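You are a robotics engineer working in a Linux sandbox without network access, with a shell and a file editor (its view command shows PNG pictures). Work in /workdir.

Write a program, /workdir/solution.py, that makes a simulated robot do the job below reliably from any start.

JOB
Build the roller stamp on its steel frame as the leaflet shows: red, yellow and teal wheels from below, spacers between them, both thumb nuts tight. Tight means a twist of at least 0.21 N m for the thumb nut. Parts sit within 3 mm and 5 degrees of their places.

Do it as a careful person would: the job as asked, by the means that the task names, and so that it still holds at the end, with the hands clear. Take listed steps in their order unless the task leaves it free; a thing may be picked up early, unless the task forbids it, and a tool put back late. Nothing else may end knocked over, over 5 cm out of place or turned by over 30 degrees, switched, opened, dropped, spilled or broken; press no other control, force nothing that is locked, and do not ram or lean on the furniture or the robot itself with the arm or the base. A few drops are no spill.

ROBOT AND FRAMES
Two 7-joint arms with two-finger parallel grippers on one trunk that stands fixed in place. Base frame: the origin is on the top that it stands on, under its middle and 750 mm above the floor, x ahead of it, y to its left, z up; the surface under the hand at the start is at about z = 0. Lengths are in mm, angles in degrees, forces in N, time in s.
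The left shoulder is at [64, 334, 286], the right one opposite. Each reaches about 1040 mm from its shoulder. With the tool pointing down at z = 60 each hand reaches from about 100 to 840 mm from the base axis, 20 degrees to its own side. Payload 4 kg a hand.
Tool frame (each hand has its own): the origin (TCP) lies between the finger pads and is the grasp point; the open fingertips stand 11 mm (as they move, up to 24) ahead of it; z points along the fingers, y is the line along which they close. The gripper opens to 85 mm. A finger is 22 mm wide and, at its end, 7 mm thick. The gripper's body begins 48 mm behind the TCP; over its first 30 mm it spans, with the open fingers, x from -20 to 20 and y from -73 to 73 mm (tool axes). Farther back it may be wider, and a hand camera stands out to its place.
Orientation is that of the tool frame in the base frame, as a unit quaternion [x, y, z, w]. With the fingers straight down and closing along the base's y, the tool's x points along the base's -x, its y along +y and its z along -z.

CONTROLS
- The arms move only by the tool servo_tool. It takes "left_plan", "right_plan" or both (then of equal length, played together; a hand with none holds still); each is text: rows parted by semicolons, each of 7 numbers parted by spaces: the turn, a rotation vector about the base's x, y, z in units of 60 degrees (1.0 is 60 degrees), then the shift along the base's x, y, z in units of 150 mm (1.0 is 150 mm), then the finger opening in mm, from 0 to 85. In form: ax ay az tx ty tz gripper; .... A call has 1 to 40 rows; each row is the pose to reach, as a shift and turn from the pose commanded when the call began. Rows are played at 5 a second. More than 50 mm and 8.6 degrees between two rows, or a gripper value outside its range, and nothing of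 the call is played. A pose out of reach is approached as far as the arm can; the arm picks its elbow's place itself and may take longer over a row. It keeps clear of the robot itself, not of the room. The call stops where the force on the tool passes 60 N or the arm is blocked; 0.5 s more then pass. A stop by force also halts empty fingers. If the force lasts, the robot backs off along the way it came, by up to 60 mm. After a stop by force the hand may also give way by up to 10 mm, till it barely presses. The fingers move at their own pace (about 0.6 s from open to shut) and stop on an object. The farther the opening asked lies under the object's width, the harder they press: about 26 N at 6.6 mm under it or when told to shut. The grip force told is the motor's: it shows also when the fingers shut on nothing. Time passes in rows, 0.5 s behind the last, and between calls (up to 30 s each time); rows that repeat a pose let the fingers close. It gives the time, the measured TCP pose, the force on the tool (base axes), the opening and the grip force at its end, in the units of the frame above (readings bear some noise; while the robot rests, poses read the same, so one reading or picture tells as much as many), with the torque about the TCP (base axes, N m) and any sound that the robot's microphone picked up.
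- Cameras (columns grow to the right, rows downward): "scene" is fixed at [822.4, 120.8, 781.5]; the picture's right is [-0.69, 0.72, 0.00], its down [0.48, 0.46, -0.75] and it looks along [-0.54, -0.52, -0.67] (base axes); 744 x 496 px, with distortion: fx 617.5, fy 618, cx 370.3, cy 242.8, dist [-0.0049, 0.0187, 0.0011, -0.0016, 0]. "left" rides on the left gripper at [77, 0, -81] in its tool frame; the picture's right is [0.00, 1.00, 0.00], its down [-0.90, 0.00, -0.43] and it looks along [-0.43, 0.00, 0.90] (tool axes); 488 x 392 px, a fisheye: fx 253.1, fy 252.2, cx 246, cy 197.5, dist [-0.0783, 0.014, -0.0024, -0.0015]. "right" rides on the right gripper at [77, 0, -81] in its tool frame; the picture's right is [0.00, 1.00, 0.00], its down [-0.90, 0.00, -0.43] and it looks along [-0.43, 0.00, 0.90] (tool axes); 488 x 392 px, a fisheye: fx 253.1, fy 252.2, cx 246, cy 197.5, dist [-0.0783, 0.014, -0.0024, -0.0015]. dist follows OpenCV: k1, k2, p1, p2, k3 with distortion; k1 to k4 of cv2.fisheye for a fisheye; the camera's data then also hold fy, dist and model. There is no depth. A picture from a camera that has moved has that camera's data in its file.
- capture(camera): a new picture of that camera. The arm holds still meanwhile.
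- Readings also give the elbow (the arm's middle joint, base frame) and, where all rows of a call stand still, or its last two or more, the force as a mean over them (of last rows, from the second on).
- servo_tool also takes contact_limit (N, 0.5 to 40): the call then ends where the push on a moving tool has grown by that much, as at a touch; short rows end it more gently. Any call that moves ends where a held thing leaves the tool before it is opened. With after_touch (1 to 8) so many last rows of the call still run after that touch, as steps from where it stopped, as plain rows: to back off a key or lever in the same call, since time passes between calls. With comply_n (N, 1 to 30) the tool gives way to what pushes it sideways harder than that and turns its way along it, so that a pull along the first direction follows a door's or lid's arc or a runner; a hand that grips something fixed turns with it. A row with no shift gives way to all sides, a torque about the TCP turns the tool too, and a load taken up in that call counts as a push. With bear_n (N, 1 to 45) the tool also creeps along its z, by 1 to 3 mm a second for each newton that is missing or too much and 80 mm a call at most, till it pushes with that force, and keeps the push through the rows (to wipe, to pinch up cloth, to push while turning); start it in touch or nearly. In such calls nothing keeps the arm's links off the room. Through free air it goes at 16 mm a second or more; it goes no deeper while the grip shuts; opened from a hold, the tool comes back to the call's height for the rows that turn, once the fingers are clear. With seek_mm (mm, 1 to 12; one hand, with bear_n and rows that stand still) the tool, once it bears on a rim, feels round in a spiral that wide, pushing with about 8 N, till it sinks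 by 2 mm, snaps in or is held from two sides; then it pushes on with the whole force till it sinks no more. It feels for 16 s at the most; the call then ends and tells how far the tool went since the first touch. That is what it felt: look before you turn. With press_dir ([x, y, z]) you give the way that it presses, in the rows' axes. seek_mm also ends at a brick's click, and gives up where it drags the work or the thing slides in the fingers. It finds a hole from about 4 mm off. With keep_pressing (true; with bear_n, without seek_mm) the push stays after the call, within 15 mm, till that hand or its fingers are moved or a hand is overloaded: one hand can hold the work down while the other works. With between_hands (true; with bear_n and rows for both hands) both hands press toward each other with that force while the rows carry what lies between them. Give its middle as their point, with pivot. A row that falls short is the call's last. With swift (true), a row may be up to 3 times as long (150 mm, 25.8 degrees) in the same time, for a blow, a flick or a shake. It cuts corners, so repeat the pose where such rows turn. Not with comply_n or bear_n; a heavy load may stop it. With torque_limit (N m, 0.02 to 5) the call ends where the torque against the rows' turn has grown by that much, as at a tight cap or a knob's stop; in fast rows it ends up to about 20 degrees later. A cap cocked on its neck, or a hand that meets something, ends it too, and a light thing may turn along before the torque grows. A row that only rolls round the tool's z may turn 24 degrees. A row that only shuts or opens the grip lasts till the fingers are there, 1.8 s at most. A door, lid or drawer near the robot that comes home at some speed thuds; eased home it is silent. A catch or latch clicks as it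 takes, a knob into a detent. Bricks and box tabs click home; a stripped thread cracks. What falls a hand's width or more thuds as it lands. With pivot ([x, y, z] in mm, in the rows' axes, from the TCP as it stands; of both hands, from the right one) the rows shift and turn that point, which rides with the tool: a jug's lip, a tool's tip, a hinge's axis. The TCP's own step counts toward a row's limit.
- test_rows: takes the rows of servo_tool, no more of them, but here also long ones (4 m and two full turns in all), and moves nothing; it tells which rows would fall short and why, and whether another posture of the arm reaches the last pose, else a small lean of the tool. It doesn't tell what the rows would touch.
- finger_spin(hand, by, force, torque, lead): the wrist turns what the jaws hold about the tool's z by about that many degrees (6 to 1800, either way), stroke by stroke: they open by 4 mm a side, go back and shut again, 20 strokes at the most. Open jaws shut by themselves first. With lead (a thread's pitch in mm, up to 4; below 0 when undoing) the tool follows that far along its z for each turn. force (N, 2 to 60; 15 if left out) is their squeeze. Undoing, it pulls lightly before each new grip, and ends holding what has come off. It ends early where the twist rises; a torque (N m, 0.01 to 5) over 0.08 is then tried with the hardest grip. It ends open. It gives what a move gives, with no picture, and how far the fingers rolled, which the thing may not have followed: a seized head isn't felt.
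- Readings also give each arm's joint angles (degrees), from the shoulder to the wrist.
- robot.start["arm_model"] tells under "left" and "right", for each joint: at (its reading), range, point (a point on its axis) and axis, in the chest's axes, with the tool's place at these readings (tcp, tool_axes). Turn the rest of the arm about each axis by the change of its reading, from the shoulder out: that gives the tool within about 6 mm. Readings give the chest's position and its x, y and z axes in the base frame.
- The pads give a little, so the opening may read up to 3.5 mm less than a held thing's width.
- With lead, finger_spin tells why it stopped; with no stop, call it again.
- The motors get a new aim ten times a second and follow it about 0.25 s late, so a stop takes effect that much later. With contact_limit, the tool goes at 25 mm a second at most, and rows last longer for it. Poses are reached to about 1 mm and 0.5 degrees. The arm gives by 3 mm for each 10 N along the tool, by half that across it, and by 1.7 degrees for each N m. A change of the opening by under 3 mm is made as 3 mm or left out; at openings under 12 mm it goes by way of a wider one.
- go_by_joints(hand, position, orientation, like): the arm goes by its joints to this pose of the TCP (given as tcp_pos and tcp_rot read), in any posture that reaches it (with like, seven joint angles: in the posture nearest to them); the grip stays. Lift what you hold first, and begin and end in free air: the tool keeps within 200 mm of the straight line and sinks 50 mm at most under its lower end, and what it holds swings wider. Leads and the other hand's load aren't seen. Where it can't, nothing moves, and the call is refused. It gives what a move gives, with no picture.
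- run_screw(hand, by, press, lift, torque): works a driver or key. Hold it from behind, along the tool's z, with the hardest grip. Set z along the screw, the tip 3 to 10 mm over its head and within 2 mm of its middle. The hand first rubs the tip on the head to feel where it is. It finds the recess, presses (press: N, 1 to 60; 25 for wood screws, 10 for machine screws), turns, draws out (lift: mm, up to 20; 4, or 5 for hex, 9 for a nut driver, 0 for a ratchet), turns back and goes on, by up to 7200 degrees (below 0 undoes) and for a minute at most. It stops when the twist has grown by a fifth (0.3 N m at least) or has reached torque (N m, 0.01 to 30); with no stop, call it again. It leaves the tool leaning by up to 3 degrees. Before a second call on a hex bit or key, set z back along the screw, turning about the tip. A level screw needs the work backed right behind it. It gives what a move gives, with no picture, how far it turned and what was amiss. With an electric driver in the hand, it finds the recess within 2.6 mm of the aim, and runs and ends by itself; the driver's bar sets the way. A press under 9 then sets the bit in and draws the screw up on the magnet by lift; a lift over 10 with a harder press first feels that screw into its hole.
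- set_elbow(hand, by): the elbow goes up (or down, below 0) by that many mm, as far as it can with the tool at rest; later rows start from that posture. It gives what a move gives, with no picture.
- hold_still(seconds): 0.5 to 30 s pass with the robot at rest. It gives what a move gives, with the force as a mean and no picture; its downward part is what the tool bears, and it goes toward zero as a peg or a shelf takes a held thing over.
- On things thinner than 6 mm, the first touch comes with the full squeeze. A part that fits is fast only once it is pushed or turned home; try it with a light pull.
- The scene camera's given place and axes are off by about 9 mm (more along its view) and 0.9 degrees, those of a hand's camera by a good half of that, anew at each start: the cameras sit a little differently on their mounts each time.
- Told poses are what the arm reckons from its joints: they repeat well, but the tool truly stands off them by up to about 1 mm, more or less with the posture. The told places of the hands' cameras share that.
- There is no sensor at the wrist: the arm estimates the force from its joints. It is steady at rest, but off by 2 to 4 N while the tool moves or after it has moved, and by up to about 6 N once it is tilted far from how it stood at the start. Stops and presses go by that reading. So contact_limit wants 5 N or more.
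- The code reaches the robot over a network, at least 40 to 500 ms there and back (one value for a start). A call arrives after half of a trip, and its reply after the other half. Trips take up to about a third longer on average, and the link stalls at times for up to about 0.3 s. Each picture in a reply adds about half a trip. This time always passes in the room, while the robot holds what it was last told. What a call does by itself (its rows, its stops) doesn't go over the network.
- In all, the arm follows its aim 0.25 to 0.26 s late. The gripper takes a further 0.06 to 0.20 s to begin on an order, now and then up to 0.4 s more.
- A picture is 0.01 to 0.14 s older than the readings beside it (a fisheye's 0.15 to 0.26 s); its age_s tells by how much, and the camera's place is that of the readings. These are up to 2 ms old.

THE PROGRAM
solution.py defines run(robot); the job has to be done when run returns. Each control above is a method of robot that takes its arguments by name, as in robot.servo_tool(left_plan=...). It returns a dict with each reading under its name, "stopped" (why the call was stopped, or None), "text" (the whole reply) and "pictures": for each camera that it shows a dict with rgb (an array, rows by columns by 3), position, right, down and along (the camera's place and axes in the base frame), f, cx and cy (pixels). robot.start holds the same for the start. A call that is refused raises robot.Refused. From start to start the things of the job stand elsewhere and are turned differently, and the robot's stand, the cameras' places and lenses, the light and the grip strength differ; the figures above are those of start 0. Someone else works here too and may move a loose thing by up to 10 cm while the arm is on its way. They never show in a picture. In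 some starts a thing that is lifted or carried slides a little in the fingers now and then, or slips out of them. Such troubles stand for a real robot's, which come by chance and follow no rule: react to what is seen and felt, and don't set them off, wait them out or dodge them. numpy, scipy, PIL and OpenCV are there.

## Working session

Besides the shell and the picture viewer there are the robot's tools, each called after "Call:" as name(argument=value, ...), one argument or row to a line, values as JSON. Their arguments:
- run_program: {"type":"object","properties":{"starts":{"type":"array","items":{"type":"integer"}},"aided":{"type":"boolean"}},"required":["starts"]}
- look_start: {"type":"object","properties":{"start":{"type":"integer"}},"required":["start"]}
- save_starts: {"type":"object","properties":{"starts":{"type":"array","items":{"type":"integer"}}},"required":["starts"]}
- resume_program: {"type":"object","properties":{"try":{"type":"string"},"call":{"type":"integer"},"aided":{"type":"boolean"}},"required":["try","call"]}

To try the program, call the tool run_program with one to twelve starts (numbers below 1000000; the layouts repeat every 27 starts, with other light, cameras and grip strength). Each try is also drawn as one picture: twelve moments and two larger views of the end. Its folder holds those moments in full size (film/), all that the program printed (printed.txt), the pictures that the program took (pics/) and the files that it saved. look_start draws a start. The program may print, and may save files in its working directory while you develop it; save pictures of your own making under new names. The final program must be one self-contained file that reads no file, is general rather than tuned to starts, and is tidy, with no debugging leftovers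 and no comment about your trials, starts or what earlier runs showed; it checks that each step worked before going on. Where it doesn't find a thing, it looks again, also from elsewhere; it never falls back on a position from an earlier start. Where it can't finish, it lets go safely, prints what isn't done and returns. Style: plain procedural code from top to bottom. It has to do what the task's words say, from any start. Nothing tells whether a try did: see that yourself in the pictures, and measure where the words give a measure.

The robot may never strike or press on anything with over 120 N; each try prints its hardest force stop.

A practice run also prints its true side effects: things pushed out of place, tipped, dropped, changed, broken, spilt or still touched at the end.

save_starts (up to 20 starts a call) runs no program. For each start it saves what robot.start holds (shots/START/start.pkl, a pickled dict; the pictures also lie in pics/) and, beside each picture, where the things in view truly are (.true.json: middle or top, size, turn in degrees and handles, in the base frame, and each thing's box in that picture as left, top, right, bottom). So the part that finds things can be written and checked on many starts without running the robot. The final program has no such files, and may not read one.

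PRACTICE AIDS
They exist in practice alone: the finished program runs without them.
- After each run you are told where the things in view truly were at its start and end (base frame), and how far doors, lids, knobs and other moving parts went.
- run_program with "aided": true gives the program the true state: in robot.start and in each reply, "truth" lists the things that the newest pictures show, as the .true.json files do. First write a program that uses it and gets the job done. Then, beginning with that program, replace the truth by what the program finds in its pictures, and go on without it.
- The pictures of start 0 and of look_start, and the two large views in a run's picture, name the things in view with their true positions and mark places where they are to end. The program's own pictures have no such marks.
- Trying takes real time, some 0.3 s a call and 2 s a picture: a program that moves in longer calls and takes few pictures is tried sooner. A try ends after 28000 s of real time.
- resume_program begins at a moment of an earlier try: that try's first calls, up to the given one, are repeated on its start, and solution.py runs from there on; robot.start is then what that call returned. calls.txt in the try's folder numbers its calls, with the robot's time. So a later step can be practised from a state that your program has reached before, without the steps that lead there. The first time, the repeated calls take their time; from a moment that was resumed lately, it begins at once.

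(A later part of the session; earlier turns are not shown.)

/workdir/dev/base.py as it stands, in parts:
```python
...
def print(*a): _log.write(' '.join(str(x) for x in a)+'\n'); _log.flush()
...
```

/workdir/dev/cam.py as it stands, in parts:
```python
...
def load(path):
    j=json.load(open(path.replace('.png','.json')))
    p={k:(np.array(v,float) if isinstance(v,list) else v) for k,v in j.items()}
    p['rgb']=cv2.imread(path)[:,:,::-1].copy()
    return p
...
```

View /workdir/dev/m1.png

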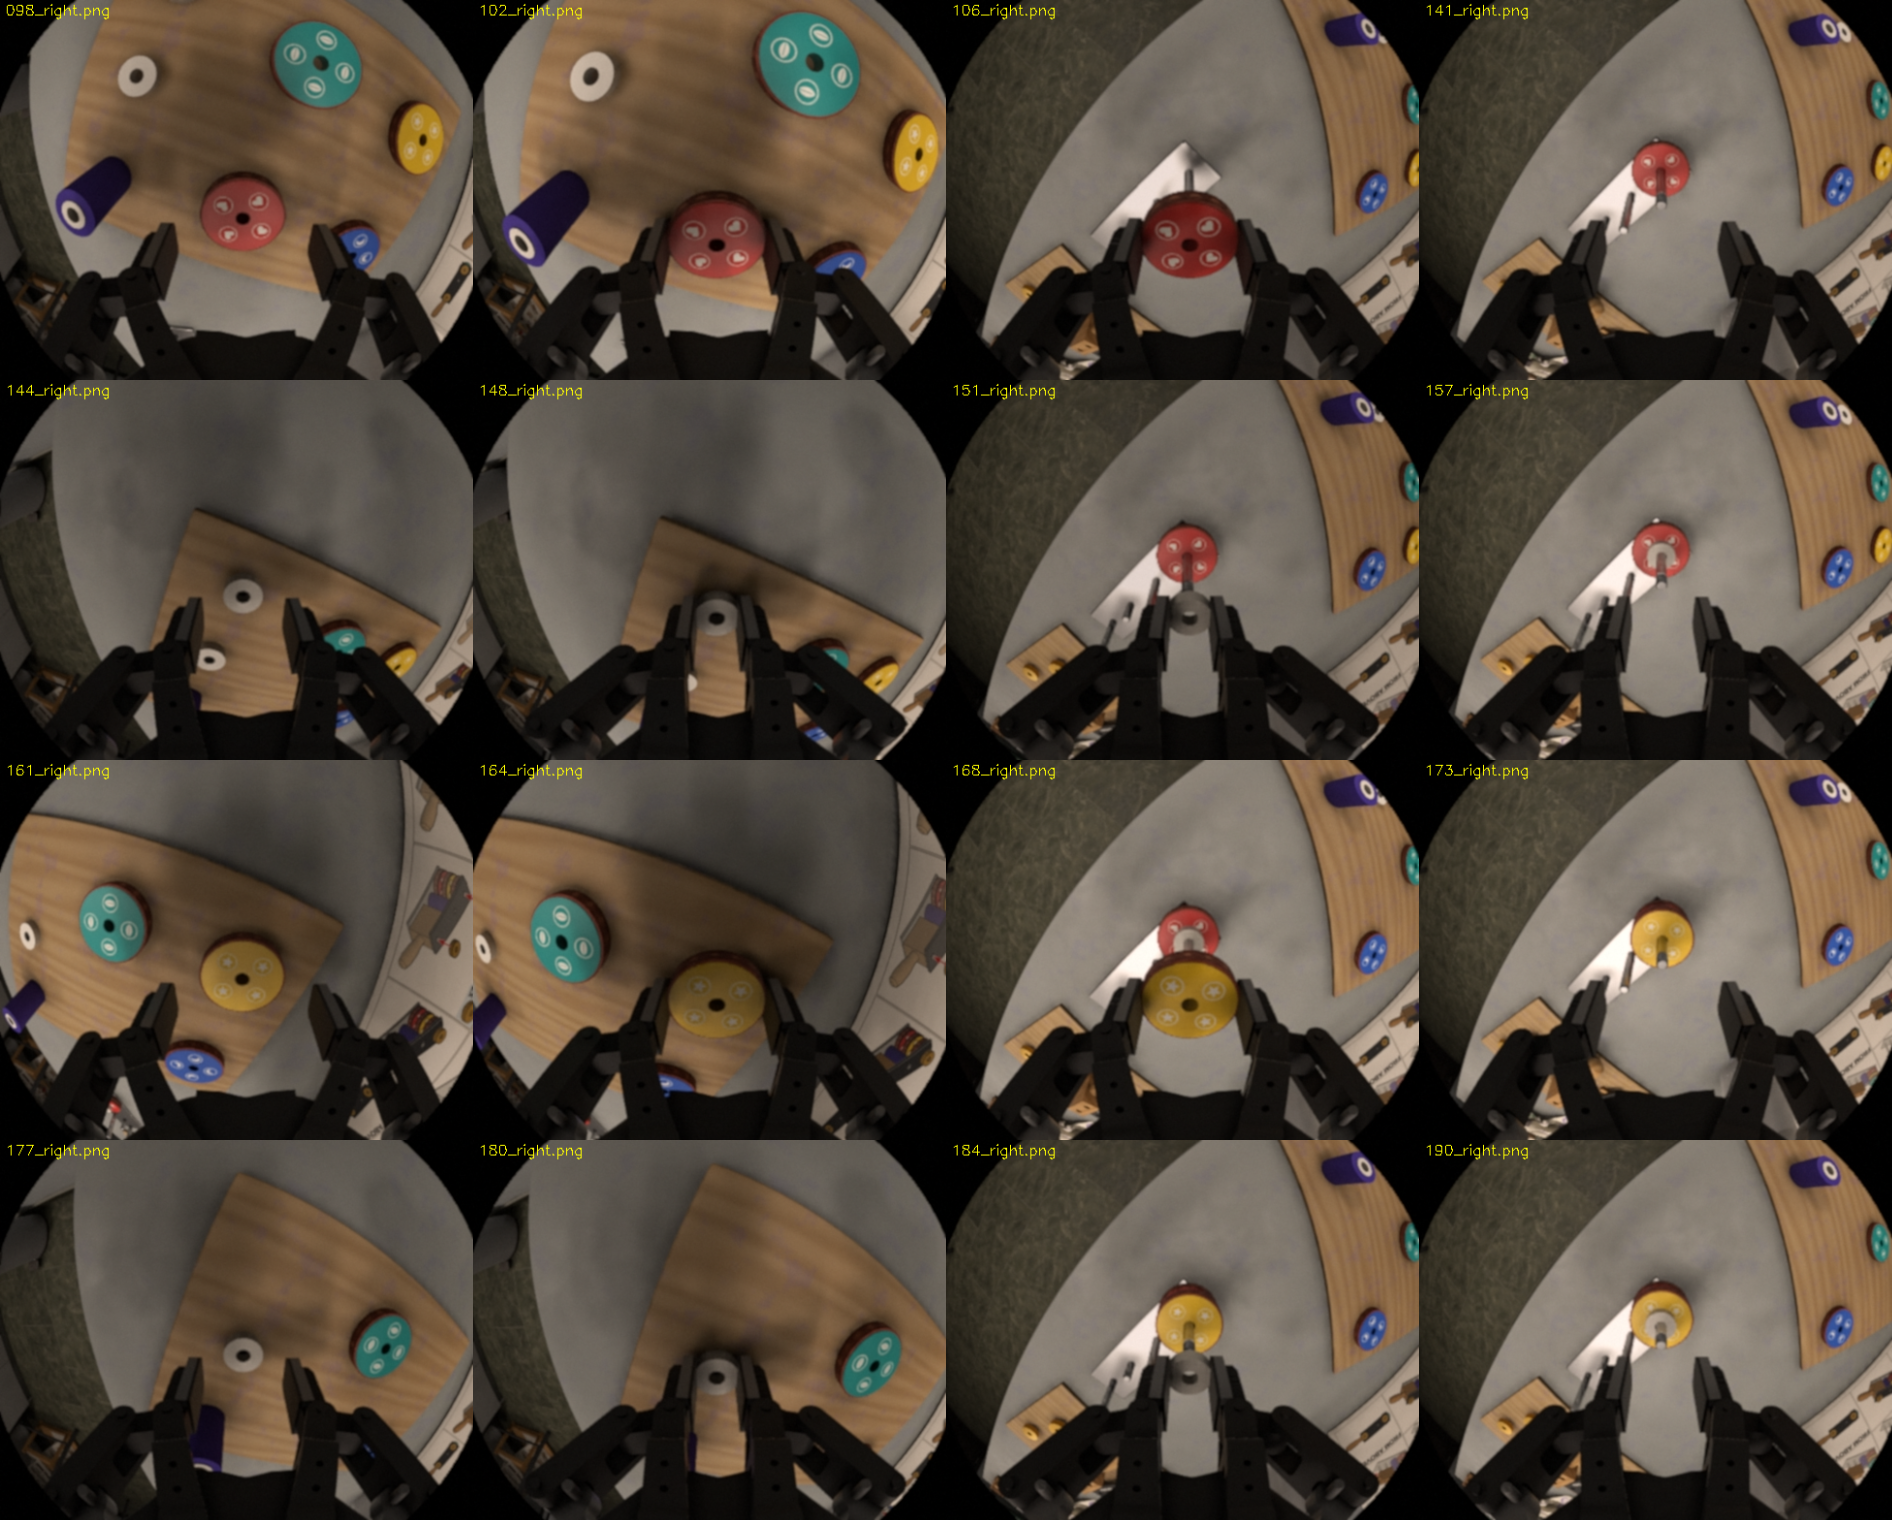

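```bash
cd /workdir; ls; ls dev runs; cat dev/geo.py; cat dev/fitter.py
```

```text
dev
pics
runs
shots
solution.py
start0
dev:
base.py
cam.py
dims1.py
dims2.py
dims3.py
dv.py
fitter.py
geo.py
kin.py
lg
m1.png
m2.png
m3.png
mont.py

runs:
003_start0
004_start9
005_start9
006_start9
007_start9
import cv2
import numpy as np
from scipy.spatial.transform import Rotation

UP = np.array([0.0, 0.0, 1.0])


# ---------------------------------------------------------------- poses (4 x 4, mm and degrees)

def pose_of(place=(0, 0, 0), turn=(0, 0, 0)):
    pose = np.eye(4)
    pose[:3, :3] = Rotation.from_rotvec(turn, degrees=True).as_matrix()
    pose[:3, 3] = place
    return pose


def level(x, y, z, yaw=0.0):
    return pose_of((x, y, z), (0, 0, yaw))


def shifted(pose, by):
    return pose_of(by) @ pose


def inverse(pose):
    return np.linalg.inv(pose)


def carried(pose, points):
    return np.asarray(points, float) @ pose[:3, :3].T + pose[:3, 3]


def turn_between(first, second):
    return Rotation.from_matrix(second[:3, :3] @ first[:3, :3].T).as_rotvec(degrees=True)


def yaw_of(pose):
    return np.degrees(np.arctan2(pose[1, 0], pose[0, 0]))


def tilt_of(pose):
    return np.degrees(np.arccos(np.clip(pose[2, 2], -1, 1)))


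def wrapped(angle):
    return (angle + 180) % 360 - 180


def unit(vectors):
    return vectors / (np.linalg.norm(vectors, axis=-1, keepdims=True) + 1e-12)


def apart(first, second):
    return np.linalg.norm(first[:2, 3] - second[:2, 3])


# ---------------------------------------------------------------- shapes of the parts

def box(middle, half):
    return {'round': False, 'pose': pose_of(middle), 'half': np.array(half, float)}


def rod(middle, radius, half, turn=(0, 0, 0)):
    return {'round': True, 'pose': pose_of(middle, turn), 'half': np.array([radius, radius, half], float)}


def circle_edge(pose, radius, facing, rim=False):
    """Rows of point, tangent and the normals of the two faces that meet there."""
    angle = np.linspace(0, 2 * np.pi, int(max(20, 2.6 * radius)), endpoint=False)
    out = np.stack([np.cos(angle), np.sin(angle), 0 * angle], 1)
    face = np.tile(facing * UP, (len(out), 1))
    turn = pose[:3, :3].T
    return np.stack([carried(pose, out * radius), np.cross(UP, out) @ turn, face @ turn,
                     (out if rim else face) @ turn], 1)


def box_edges(solid):
    edges, half, axes = [], solid['half'], np.eye(3)
    for k in range(3):
        i, j = (k + 1) % 3, (k + 2) % 3
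        if half[k] < 5:
            continue
        for a in (-1, 1):
            for b in (-1, 1):
                for s in np.linspace(2 - half[k], half[k] - 2, int(half[k] / 1.5)):
                    point = solid['pose'][:3, 3] + s * axes[k] + a * half[i] * axes[i] + b * half[j] * axes[j]
                    edges.append([point, axes[k], a * axes[i], b * axes[j]])
    return np.array(edges)


def shape(solids, rings=(), rims=()):
    """A part made of solids; rings are (x, z, radius, facing) on its faces, rims (z, radius, facing)."""
    edges = [box_edges(s) for s in solids if not s['round']]
    edges += [circle_edge(pose_of((x, 0, z)), r, facing) for x, z, r, facing in rings]
    edges += [circle_edge(pose_of((0, 0, z)), r, facing, True) for z, r, facing in rims]
    return {'solids': solids, 'edges': np.concatenate(edges)}


def ring_shape(radius, half, marks, top=None):
    return shape([rod((0, 0, 0), radius, half)], [(0, s * half, r, s) for r in marks for s in (1, -1)],
                 [(s * half, radius, s) for s in (1, -1)])


def placed(solids, pose):
    return [dict(solid, pose=pose @ solid['pose']) for solid in solids]


def finger_reach(opening):
    """How far the fingertips stand ahead of the TCP."""
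    return np.sqrt(57.15 ** 2 - (opening / 2 - 6.2) ** 2) - 33.15


def finger_solids(opening):
    tip, side = finger_reach(opening), opening / 2
    pads = [box((0, s * (side + 5.5), tip - 19), (12, 6.5, 20)) for s in (-1, 1)]
    backs = [box((0, s * (side + 14), tip - 34), (14, 10, 20)) for s in (-1, 1)]
    return pads + backs + [box((0, 0, tip - 90), (22, side + 36, 50)), rod((0, 0, -110), 42, 50)]


# ---------------------------------------------------------------- cameras

def camera_of(view):
    return view['told'] @ MOUNT[view['hand']]


def pixels_of(view, points):
    local = carried(inverse(camera_of(view)), points)
    across = np.hypot(local[..., 0], local[..., 1]) + 1e-9
    angle = np.arctan2(across, local[..., 2])
    bent = angle * np.polyval([*view['dist'][::-1], 1], angle ** 2)
    return local[..., :2] * (bent / across)[..., None] * view['focal'] + view['centre']


def in_picture(view, points, margin=4):
    camera, pixels = camera_of(view), pixels_of(view, points)
    ahead = unit(points - camera[:3, 3]) @ camera[:3, 2] > np.cos(np.radians(59))
    size = np.array(view['image'].shape[1::-1])
    return ahead & np.all((pixels > margin) & (pixels < size - 1 - margin), -1)


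def hidden(points, eye, solids, shrink=0.15):
    """Which points have one of the solids between them and the eye."""
    covered = np.zeros(len(points), bool)
    for solid in solids:
        back = inverse(solid['pose'])
        start, half = carried(back, points), solid['half'] - shrink
        way = carried(back, eye) - start + 1e-9
        first, second = (-half - start) / way, (half - start) / way
        enter, leave = np.minimum(first, second), np.maximum(first, second)
        if solid['round']:
            a = np.sum(way[:, :2] ** 2, 1)
            b = np.sum(way[:, :2] * start[:, :2], 1)
            root = np.sqrt(np.maximum(b * b - a * (np.sum(start[:, :2] ** 2, 1) - half[0] ** 2), 0))
            enter[:, 0], leave[:, 0] = (-b - root) / a, (-b + root) / a
        covered |= np.maximum(enter.max(1), 0) < np.minimum(leave.min(1), 1)
    return covered


def sampled(image, pixels):
    flat = pixels.reshape(len(pixels), -1, 2).astype(np.float32)
    return cv2.remap(image, flat, None, cv2.INTER_LINEAR).reshape(*pixels.shape[:-1], -1)


# ---------------------------------------------------------------- fitting shapes to edges

def visible_edges(view, form, pose, others=()):
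    """Points and tangents, in the part's axes, of the edges and outlines that this view shows."""
    eye = camera_of(view)[:3, 3]
    local_eye = carried(inverse(pose), eye)
    edges = form['edges']
    sight = unit(local_eye - edges[:, 0])
    found = [edges[np.maximum(np.sum(sight * edges[:, 2], 1), np.sum(sight * edges[:, 3], 1)) > 0.12, :2]]
    for solid in form['solids']:
        x, y, _ = carried(inverse(solid['pose']), local_eye)
        radius, _, half = solid['half']
        if solid['round'] and half > 6.5 and np.hypot(x, y) > 1.5 * radius:
            along = np.linspace(1.5 - half, half - 1.5, int(half / 1.2))
            for angle in np.arctan2(y, x) + np.arccos(radius / np.hypot(x, y)) * np.array([-1, 1]):
                line = np.outer(along, UP) + radius * np.array([np.cos(angle), np.sin(angle), 0])
                found.append(np.stack([carried(solid['pose'], line), np.tile(solid['pose'][:3, 2], (len(line), 1))], 1))
    found = np.concatenate(found)
    points = carried(pose, found[:, 0])
    keep = in_picture(view, points) & ~hidden(found[:, 0], local_eye, form['solids'])
    keep &= ~hidden(points, eye, view['fingers'] + list(others), -0.8)
    return found[keep, 0], found[keep, 1]


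def edge_offsets(view, points, tangents, reach):
    """Searches across each edge: its offset in pixels, its contrast, and pixels moved per mm."""
    pixels = pixels_of(view, points)
    slope = (pixels_of(view, points[:, None] + 0.1 * np.eye(3)) - pixels[:, None]) / 0.1
    along = unit(np.einsum('nk,nkj->nj', tangents, slope))
    across = along[:, ::-1] * [1, -1]
    steps = np.arange(-np.ceil(reach) - 1.5, np.ceil(reach) + 1.6, 0.5)
    line = pixels[:, None] + steps[:, None] * across[:, None]
    profile = sum(sampled(view['image'], line + s * along[:, None]) for s in (-1, 0, 1)) / 3
    rise = np.linalg.norm(profile[:, 4:] - profile[:, :-4], axis=2)
    middle, before, after = rise[:, 1:-1], rise[:, :-2], rise[:, 2:]
    peaks = np.sqrt(middle) * (middle >= before) * (middle >= after) * np.exp(-0.5 * (steps[3:-3] / reach) ** 2)
    best, rows = peaks.argmax(1), np.arange(len(points))
    a, b, c = before[rows, best], middle[rows, best], after[rows, best]
    offset = steps[3:-3][best] + 0.25 * np.clip((c - a) / np.maximum(2 * b - a - c, 1e-6), -1, 1)
    light = np.linalg.norm(profile[rows, best + 3], axis=1)
    contrast = (peaks[rows, best] > 0) * np.maximum(b - 2.5, 0) / (light + 40)
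    return offset, contrast, np.einsum('nj,nkj->nk', across, slope)


def edge_terms(view, form, pose, reach, others=()):
    """Points on the visible edges with their offsets, weights and pixel slopes."""
    local, tangents = visible_edges(view, form, pose, others)
    if len(local) == 0:
        return np.zeros((0, 3)), np.zeros(0), np.zeros(0), np.zeros((0, 3))
    points = carried(pose, local)
    offset, contrast, slope = edge_offsets(view, points, tangents @ pose[:3, :3].T, reach)
    return points, offset, contrast ** 2 / (contrast ** 2 + 0.06 ** 2), slope


def fit(items, views, reaches=(5, 3, 2, 1.3), others=(), mount=None):
    """Moves each item ({'form', 'pose', 'give'}) onto its edges in the views, and with mount that camera too.

    'give' is how far the item may be off along and about its own axes. Sets 'pose', 'match' and 'shown'."""
    count = 6 * len(items) + 6
    give = np.concatenate([item['give'] for item in items] + [(5, 5, 5, 0.8, 0.8, 0.8) if mount else np.zeros(6)])
    prior, moved = 1 / np.maximum(give, 1e-4) ** 2, np.zeros(count)
    for reach in reaches:
        rows, offsets, weights, owners = [], [], [], []
        for k, item in enumerate(items):
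            around = list(others) + [s for other in items if other is not item
                                     and apart(other['pose'], item['pose']) < 130
                                     for s in placed(other['form']['solids'], other['pose'])]
            for view in views:
                points, offset, weight, slope = edge_terms(view, item['form'], item['pose'], reach, around)
                row = np.zeros((len(points), count))
                for first, pose, sign in ((6 * k, item['pose'], 1), (count - 6, camera_of(view), -1)):
                    row[:, first:first + 3] = sign * slope @ pose[:3, :3]
                    row[:, first + 3:first + 6] = sign * np.radians(np.cross(points - pose[:3, 3], slope)) @ pose[:3, :3]
                rows.append(row), offsets.append(offset), weights.append(weight), owners.append(np.full(len(row), k))
        rows, offsets, weights, owners = map(np.concatenate, (rows, offsets, weights, owners))
        step = np.zeros(count)
        for scale in np.array([1, 0.6, 0.35, 0.25, 0.25]) * max(reach, 1.8):
            trust = weights / (1 + ((offsets - rows @ step) / scale) ** 2) ** 2
            step = np.linalg.solve(rows.T @ (rows * trust[:, None]) + np.diag(prior),
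                                   rows.T @ (trust * offsets) - prior * moved)
        moved += step
        agree = weights * np.exp(-0.5 * ((offsets - rows @ step) / 0.7) ** 2)
        for k, item in enumerate(items):
            item['pose'] = item['pose'] @ pose_of(step[6 * k:6 * k + 3], step[6 * k + 3:6 * k + 6])
            item['shown'] = int(np.sum(owners == k))
            item['match'] = np.sum(agree[owners == k]) / (item['shown'] + 5)
        if mount:
            MOUNT[mount] = MOUNT[mount] @ pose_of(step[-6:-3], step[-3:])
    return items
```

```bash
cd /workdir; cat dev/base.py; cat solution.py; cat dev/dv.py; cat dev/cam.py; cat dev/kin.py
```

```text
exec(open('/workdir/dev/geo.py').read())
import time
AIM={}; LAST={}
def told(h):
    r=LAST['r']; T=np.eye(4); T[:3,:3]=Rotation.from_quat(r[h+'_tcp_rot']).as_matrix(); T[:3,3]=r[h+'_tcp_pos']; return T
def begin(robot):
    LAST['r']=robot.start; LAST['robot']=robot
    for h in ('left','right'): AIM[h]=told(h)
    LAST['g']={h:min(85,robot.start[h+'_width']) for h in ('left','right')}
def down(p,yaw=0,lean=0):
    return level(*p,yaw)@pose_of(turn=(0,180+lean,0))
def show(h,tag=''):
    r=LAST['r']
    print(tag,h,'t',r['time_s'],'pos',r[h+'_tcp_pos'],'err',(told(h)[:3,3]-AIM[h][:3,3]).round(2),turn_between(AIM[h],told(h)).round(2),'F',r[h+'_force'],'M',r[h+'_moment'],'w',r[h+'_width'],r[h+'_finger_force'],'q',np.round(r[h+'_joint angles']).astype(int).tolist(),r['stopped'])
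    for l in r['text'].split('\n'):
        if not l.startswith(('left_','right_','chest','time_s','left joints','right joints')): print('      |',l)
def go(h,T,g=None,step=45,ang=8,rest=0,quiet=False,**kw):
    if g is None: g=LAST['g'][h]
    LAST['g'][h]=g
    rv=turn_between(AIM[h],T); d=T[:3,3]-AIM[h][:3,3]
    n=int(max(1,np.ceil(np.linalg.norm(d)/step),np.ceil(np.linalg.norm(rv)/ang)))
    plan=';'.join(' '.join('%.6f'%v for v in [*(rv*k/n/60),*(d*k/n/150),g]) for k in list(range(1,n+1))+[n]*rest)
    r=LAST['r']=LAST['robot'].servo_tool(**{h+'_plan':plan},**kw); AIM[h]=T
    if not quiet: show(h,'go')
    if r['stopped']: AIM[h]=told(h)
    return r
def by(h,d,**kw): return go(h,shifted(AIM[h],d),**kw)
def wait(h,s=0.5):
    LAST['r']=LAST['robot'].hold_still(seconds=s); show(h,'wait')
def shot(h):
    r=LAST['robot'].capture(camera=h)
    return r
def truth(r,name):
    return [t for t in r['truth'] if t['name']==name]
SH={'left':np.array([60,330.]),'right':np.array([60,-330.])}
def split(h,T):
    d=T[:2,3]-SH[h]; az=np.degrees(np.arctan2(d[1],d[0]))
    z=-T[:3,2]; ax=np.cross(UP,z); tilt=unit(ax)*np.degrees(np.arctan2(np.linalg.norm(ax),z[2]))
    flat=pose_of(turn=-tilt)@T; yaw=np.degrees(np.arctan2(-flat[1,0],-flat[0,0]))
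    t=level(0,0,0,-yaw)[:3,:3]@tilt
    return np.array([np.hypot(*d),az,T[2,3],(yaw-az)%360,t[0],t[1]])
def join(h,s):
    xy=SH[h]+s[0]*np.array([np.cos(np.radians(s[1])),np.sin(np.radians(s[1]))])
    return level(*xy,s[2],s[1]+s[3])@pose_of(turn=(s[4],s[5],0))@pose_of(turn=(0,180,0))
def planrows(h,poses,g,A=None):
    A=AIM[h] if A is None else A
    return ';'.join(' '.join('%.6f'%v for v in [*(turn_between(A,T)/60),*((T[:3,3]-A[:3,3])/150),g]) for T in poses)
def arc(h,T,g=None,step=40,rest=1,**kw):
    if g is None: g=LAST['g'][h]
    LAST['g'][h]=g
    a,b=split(h,AIM[h]),split(h,T)
    n=int(np.ceil(max(1,np.hypot(np.hypot(b[0]-a[0],b[2]-a[2]),np.radians(b[1]-a[1])*max(a[0],b[0]))/step,np.hypot(b[1]+b[3]-a[1]-a[3],np.linalg.norm(b[4:]-a[4:]))/7.5)))
    poses=[join(h,a+(b-a)*k/n) for k in range(1,n+1)]+[T]*rest
    while poses:
        part,poses=poses[:22],poses[22:]
        r=LAST['r']=LAST['robot'].servo_tool(**{h+'_plan':planrows(h,part,g)},**kw); AIM[h]=part[-1]
        if r['stopped'] or 'out of reach' in r['text']:
            show(h,'arc!'); AIM[h]=told(h); return r
    show(h,'arc'); return r
import sys
_log=open('log.txt','w')
def print(*a): _log.write(' '.join(str(x) for x in a)+'\n'); _log.flush()
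def tip(w): return np.sqrt(57.15 ** 2 - (w / 2 - 6.2) ** 2) - 33.15
exec(open('/workdir/dev/base.py').read())
def run(robot):
    begin(robot)
    h='right'
    F=level(330.4,-345.6,0,90.2)
    A=carried(F,[-54,0,0]); P=carried(F,[-13.5,0,0])
    seat=5
    for name,xy,w,H in (('red pattern wheel',(254.7,-575.3),52,12),('spacer',(289.2,-718.7),24,9),('yellow pattern wheel',(134.3,-632.4),52,12),('spacer',(313.8,-661.5),24,9),('teal pattern wheel',(215.3,-667.2),52,12),('ink roller',None,28,53)):
        print('=====',name)
        grip=1.5 if H<20 else 30
        if xy is None:
            arc(h,down((340,-598,130),90),g=60); xy=truth(shot(h),name)[0]['centre'][:2]; A=P; seat=5
        arc(h,down((*xy,120),90),g=w+20)
        arc(h,down((*xy,8+H+tip(w)+15),90)); print(truth(shot(h),name))
        go(h,down((*xy,8+grip+tip(w)),90),contact_limit=8); 
        by(h,(0,0,0),g=0); shot(h)
        top=78 if H<20 else 66
        z0=top+grip+tip(w)
        arc(h,down((*xy,78+grip+tip(w)+15),90))
        arc(h,down((A[0],A[1],z0+15),135 if H<20 else 90),rest=2); shot(h)
        if name.startswith('red'):
            for dx in (3,-3,2.2,-2.2,1.6,-1.6):
                go(h,down((A[0]+dx,A[1],z0+3),135),rest=2,quiet=True); print('dx',dx)
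                by(h,(0,0,-9),contact_limit=5,step=1.5); print(truth(shot(h),'roller frame'))
                go(h,down((A[0]+dx,A[1],z0+3),135),quiet=True)
            go(h,down((A[0],A[1],z0+3),135),rest=2)
        r=go(h,down((A[0],A[1],z0-8),135 if H<20 else 90),contact_limit=5,step=2)
        if r['stopped']: print('MISSED'); return
        r=go(h,down((A[0],A[1],max(seat+grip+tip(w)-3,33)),135 if H<20 else 90),contact_limit=6,step=5)
        by(h,(0,0,0),g=w+10); arc(h,down((A[0],A[1],130),135 if H<20 else 90)); print(truth(shot(h),name))
        seat+=H
    arc(h,down((300,-650,200),90),g=85)
import sys,json,glob,pickle,time
sys.path.insert(0,'/workdir/dev')
from mont import mont
for _f in ('geo','fitter'): exec(open(f'/workdir/dev/{_f}.py').read())
MOUNT={'left':np.eye(4),'right':np.eye(4)}
CAM_IN_TOOL=np.eye(4); CAM_IN_TOOL[:3,:3]=np.array([[0,1,0],[-.9031,0,-.4294],[-.4294,0,.9031]]).T; CAM_IN_TOOL[:3,3]=[76.2,0,-81.2]
def loadv(path,opening=85):
    j=json.load(open(path.replace('.png','.json')))
    rgb=cv2.imread(path)[:,:,::-1].copy()
    told=np.eye(4); U,_,V=np.linalg.svd(np.array([j['right'],j['down'],j['along']]).T); told[:3,:3]=U@V; told[:3,3]=j['position']
    tool=told@inverse(CAM_IN_TOOL)
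    return dict(hand='left' if 'left' in path else 'right',told=told,rgb=rgb,image=cv2.GaussianBlur(rgb.astype(np.float32),(0,0),0.6),dist=j['dist'],focal=np.array([j['f'],j['fy']]),centre=np.array([j['cx'],j['cy']]),fingers=placed(finger_solids(opening),tool),tool=tool)
def draw(view,items,scale=3,crop=None,others=()):
    im=cv2.resize(view['rgb'][:,:,::-1],None,fx=scale,fy=scale,interpolation=cv2.INTER_CUBIC); allp=[]
    for form,pose in items:
        p,t=visible_edges(view,form,pose,others)
        if not len(p): continue
        px=(pixels_of(view,carried(pose,p))+.5)*scale-.5; allp.append(px)
        for u in px: cv2.circle(im,(int(round(u[0])),int(round(u[1]))),1,(0,255,0),-1)
    if crop and allp:
        a=np.concatenate(allp); lo=np.maximum(a.min(0)-25,0).astype(int); hi=(a.max(0)+25).astype(int)
        im=im[lo[1]:hi[1],lo[0]:hi[0]]
    if crop: im=cv2.resize(im,None,fx=crop/max(im.shape),fy=crop/max(im.shape),interpolation=cv2.INTER_AREA)
    return im
def fitdims(make,d,pose,views,free,its=6,give=(9,9,0,0,0,9),reach=1.5):
    d=dict(d)
    for it in range(its):
        A,b,w=[],[],[]
        form=make(**d); pert=[make(**{**d,k:d[k]+1e-3}) for k in free]
        for v in views:
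            pts,off,wt,sl=edge_terms(v,form,pose,reach*(2 if it<2 else 1))
            if not len(pts): continue
            J=[sl@pose[:3,:3],np.radians(np.cross(pts-pose[:3,3],sl))@pose[:3,:3]]
            for f in pert:
                q=carried(pose,visible_edges(v,f,pose)[0]); D=q[None]-pts[:,None]; n=np.linalg.norm(D,axis=2); j=n.argmin(1); dd=D[np.arange(len(pts)),j]/1e-3; dd[n.min(1)>0.01]=0
                J.append(np.sum(dd*sl,1)[:,None])
            A.append(np.hstack(J)); b.append(off); w.append(wt)
        A,b,w=map(np.concatenate,(A,b,w)); pr=1/np.maximum(np.r_[give,[3]*len(free)],1e-4)**2; s=np.zeros(A.shape[1])
        for sc in (2,1,.6,.5,.5):
            t=w/(1+((b-A@s)/sc)**2)**2; H=A.T@(A*t[:,None])+np.diag(pr); s=np.linalg.solve(H,A.T@(t*b))
        pose=pose@pose_of(s[:3],s[3:6])
        for k,x in zip(free,s[6:]): d[k]+=x
    print(make.__name__,{k:round(float(d[k]),2) for k in free},pose[:3,3].round(1),round(yaw_of(pose),2),'match',round(np.mean(w*np.exp(-.5*((b-A@s)/.7)**2)),2))
    return d,pose
import numpy as np, cv2, json
def load(path):
    j=json.load(open(path.replace('.png','.json')))
    p={k:(np.array(v,float) if isinstance(v,list) else v) for k,v in j.items()}
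    p['rgb']=cv2.imread(path)[:,:,::-1].copy()
    return p
def axes(p):
    M=np.array([p['right'],p['down'],p['along']]).T
    U,_,V=np.linalg.svd(M); return U@V
def project(p,X):
    c=(np.asarray(X,float)-p['position'])@axes(p)
    k=p['dist']
    if p['model']=='fisheye':
        r=np.hypot(c[...,0],c[...,1])+1e-12; t=np.arctan2(r,c[...,2])
        td=t*(1+k[0]*t**2+k[1]*t**4+k[2]*t**6+k[3]*t**8)
        x,y=c[...,0]/r*td,c[...,1]/r*td
    else:
        x,y=c[...,0]/c[...,2],c[...,1]/c[...,2]; r2=x*x+y*y; s=1+k[0]*r2+k[1]*r2*r2+k[4]*r2**3
        x,y=x*s+2*k[2]*x*y+k[3]*(r2+2*x*x), y*s+k[2]*(r2+2*y*y)+2*k[3]*x*y
    return np.stack([p['f']*x+p['cx'],p['fy']*y+p['cy']],-1)
def ray(p,uv):
    uv=np.asarray(uv,float); k=p['dist']
    x,y=(uv[...,0]-p['cx'])/p['f'],(uv[...,1]-p['cy'])/p['fy']
    if p['model']=='fisheye':
        td=np.hypot(x,y)+1e-12; t=td.copy()
        for _ in range(12): t=td/(1+k[0]*t**2+k[1]*t**4+k[2]*t**6+k[3]*t**8)
        c=np.stack([x/td*np.sin(t),y/td*np.sin(t),np.cos(t)],-1)
    else:
        c=np.stack([x,y,np.ones_like(x)],-1); c/=np.linalg.norm(c,axis=-1,keepdims=True)
    return c@axes(p).T
def onplane(p,uv,z):
    d=ray(p,uv); return p['position']+d*((z-p['position'][2])/d[...,2])[...,None]
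def plane_view(p,o,ex,ey,w,h,res):
    u,v=np.meshgrid((np.arange(int(w/res))+.5)*res-w/2,(np.arange(int(h/res))+.5)*res-h/2)
    X=np.array(o,float)+u[...,None]*np.array(ex,float)+v[...,None]*np.array(ey,float)
    m=project(p,X).astype(np.float32)
    return cv2.remap(p['rgb'],m[...,0],m[...,1],cv2.INTER_CUBIC)
def zoom(p,X,size=60,px=460,up=None):
    X=np.array(X,float); a=X-p['position']; a/=np.linalg.norm(a)
    ex=np.cross(p['down'] if up is None else -np.array(up,float),a); ex/=np.linalg.norm(ex); ey=np.cross(a,ex)
    return plane_view(p,X,ex,ey,size,size,size/px)[:,:,::-1].copy()
import numpy as np, pickle
from scipy.spatial.transform import Rotation as Rot
from scipy.optimize import least_squares
S=pickle.load(open('/workdir/shots/0/start.pkl','rb')); AM=S['arm_model']; CH=np.array(S['chest position'])
def fk(h,q):
    m=AM[h]; R=np.eye(3); t=np.zeros(3); pts=[]
    for i in range(7):
        a=np.array(m['axis'][i]); a=a/np.linalg.norm(a); p=np.array(m['point'][i])
        pts.append(R@p+t+CH)
        Ri=Rot.from_rotvec(a*np.radians(q[i]-m['at'][i])).as_matrix()
        t=t+R@(p-Ri@p); R=R@Ri
    return R@np.array(m['tcp'])+t+CH, R@np.array(m['tool_axes']).T, np.array(pts)
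def ik(h,p,R,q0):
    rg=np.array(AM[h]['range'])
    def f(q):
        a,b,_=fk(h,q); return np.r_[a-p,200*Rot.from_matrix(b@R.T).as_rotvec(),0.01*(q[2]-q0[2])]
    s=least_squares(f,np.clip(q0,rg[:,0]+1,rg[:,1]-1),bounds=(rg[:,0],rg[:,1])); return s.x,np.linalg.norm(s.fun[:6])
if __name__=='__main__':
    D=Rot.from_quat([0,1,0,0]).as_matrix()
    for z in (15,30,60,100,150):
        for d in range(150,260,5):
            q,e=ik('right',np.array([60+d,-330,z]),D,np.array([0,0,0,140,0,40,-160.]))
            if e<0.3: print('right z',z,'min d',d,q.round(0)); break
        for d in range(745,600,-5):
            q,e=ik('left',np.array([60+d*.35,330-d*.9367,z]),D,np.array([60,70,0,20,0,90,150.]))
            if e<0.3: print('left z',z,'max d',d,q.round(0)); break
    print(fk('right',[0]*7)[2].round(1), fk('right',[0]*7)[:2])
    print(fk('left',[0]*7)[2].round(1), fk('left',[0]*7)[:2])
```

```bash
cd /workdir; cat runs/007_start9/calls.txt | cut -c1-150 | tail -70; cat dev/lg; python3 - <<'E'
import json
for t in json.load(open('shots/9/pics/000_scene.true.json')) if False else []: print(t)
E
ls shots/9 shots/9/pics
```

```text
100 135.3 s servo_tool
101 137.0 s servo_tool
102 137.4 s capture
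103 138.6 s servo_tool
104 140.1 s servo_tool
105 142.2 s servo_tool
106 142.6 s capture
107 143.8 s servo_tool
108 145.3 s servo_tool
109 147.0 s servo_tool
110 147.3 s capture
111 148.6 s servo_tool
112 150.1 s servo_tool
113 152.2 s servo_tool
114 153.6 s servo_tool
115 155.1 s servo_tool
116 156.5 s servo_tool
117 156.9 s capture
118 160.3 s servo_tool
119 161.8 s servo_tool
120 162.2 s capture
121 164.1 s servo_tool
122 166.1 s servo_tool
123 166.5 s capture
124 168.3 s servo_tool
125 171.6 s servo_tool
126 172.0 s capture
127 175.5 s servo_tool
128 179.0 s servo_tool
129 180.3 s servo_tool
130 182.0 s servo_tool
131 182.3 s capture
132 185.4 s servo_tool
133 186.9 s servo_tool
134 187.2 s capture
135 189.3 s servo_tool
136 191.3 s servo_tool
137 191.7 s capture
138 193.5 s servo_tool
139 196.6 s servo_tool
140 197.0 s capture
141 200.4 s servo_tool
142 203.5 s servo_tool
143 205.0 s servo_tool
144 206.8 s servo_tool
145 207.2 s capture
146 210.2 s servo_tool
147 211.7 s servo_tool
148 212.0 s capture
149 214.0 s servo_tool
150 216.0 s servo_tool
151 216.3 s capture
152 218.2 s servo_tool
153 221.1 s servo_tool
154 221.4 s capture
155 224.9 s servo_tool
156 227.4 s servo_tool
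157 228.7 s servo_tool
158 230.2 s servo_tool
159 230.6 s capture
160 233.6 s servo_tool
161 235.1 s servo_tool
162 235.5 s capture
163 237.9 s servo_tool
164 239.6 s servo_tool
165 239.9 s capture
166 241.6 s servo_tool
167 244.7 s servo_tool
168 245.0 s capture
169 248.0 s servo_tool
#!/bin/bash
grep -v '^ *| stopped' $1 | sed -e "s/(right hand): the force on the tool changed.*/touch/; s/(left hand): the force on the tool changed.*/touch/; s/no clear posture.*//; s/(1 is at the shoulder)//; s/ q \[[^]]*\]//; s/'size': \[[^]]*\], //g; s/None$//; s/err \[[^]]*\] \[[^]]*\]//" | cut -c1-${2:-230}
shots/9:
pics
start.pkl

shots/9/pics:
000_left.json
000_left.png
000_left.true.json
000_right.json
000_right.png
000_right.true.json
000_scene.json
000_scene.png
000_scene.true.json
```

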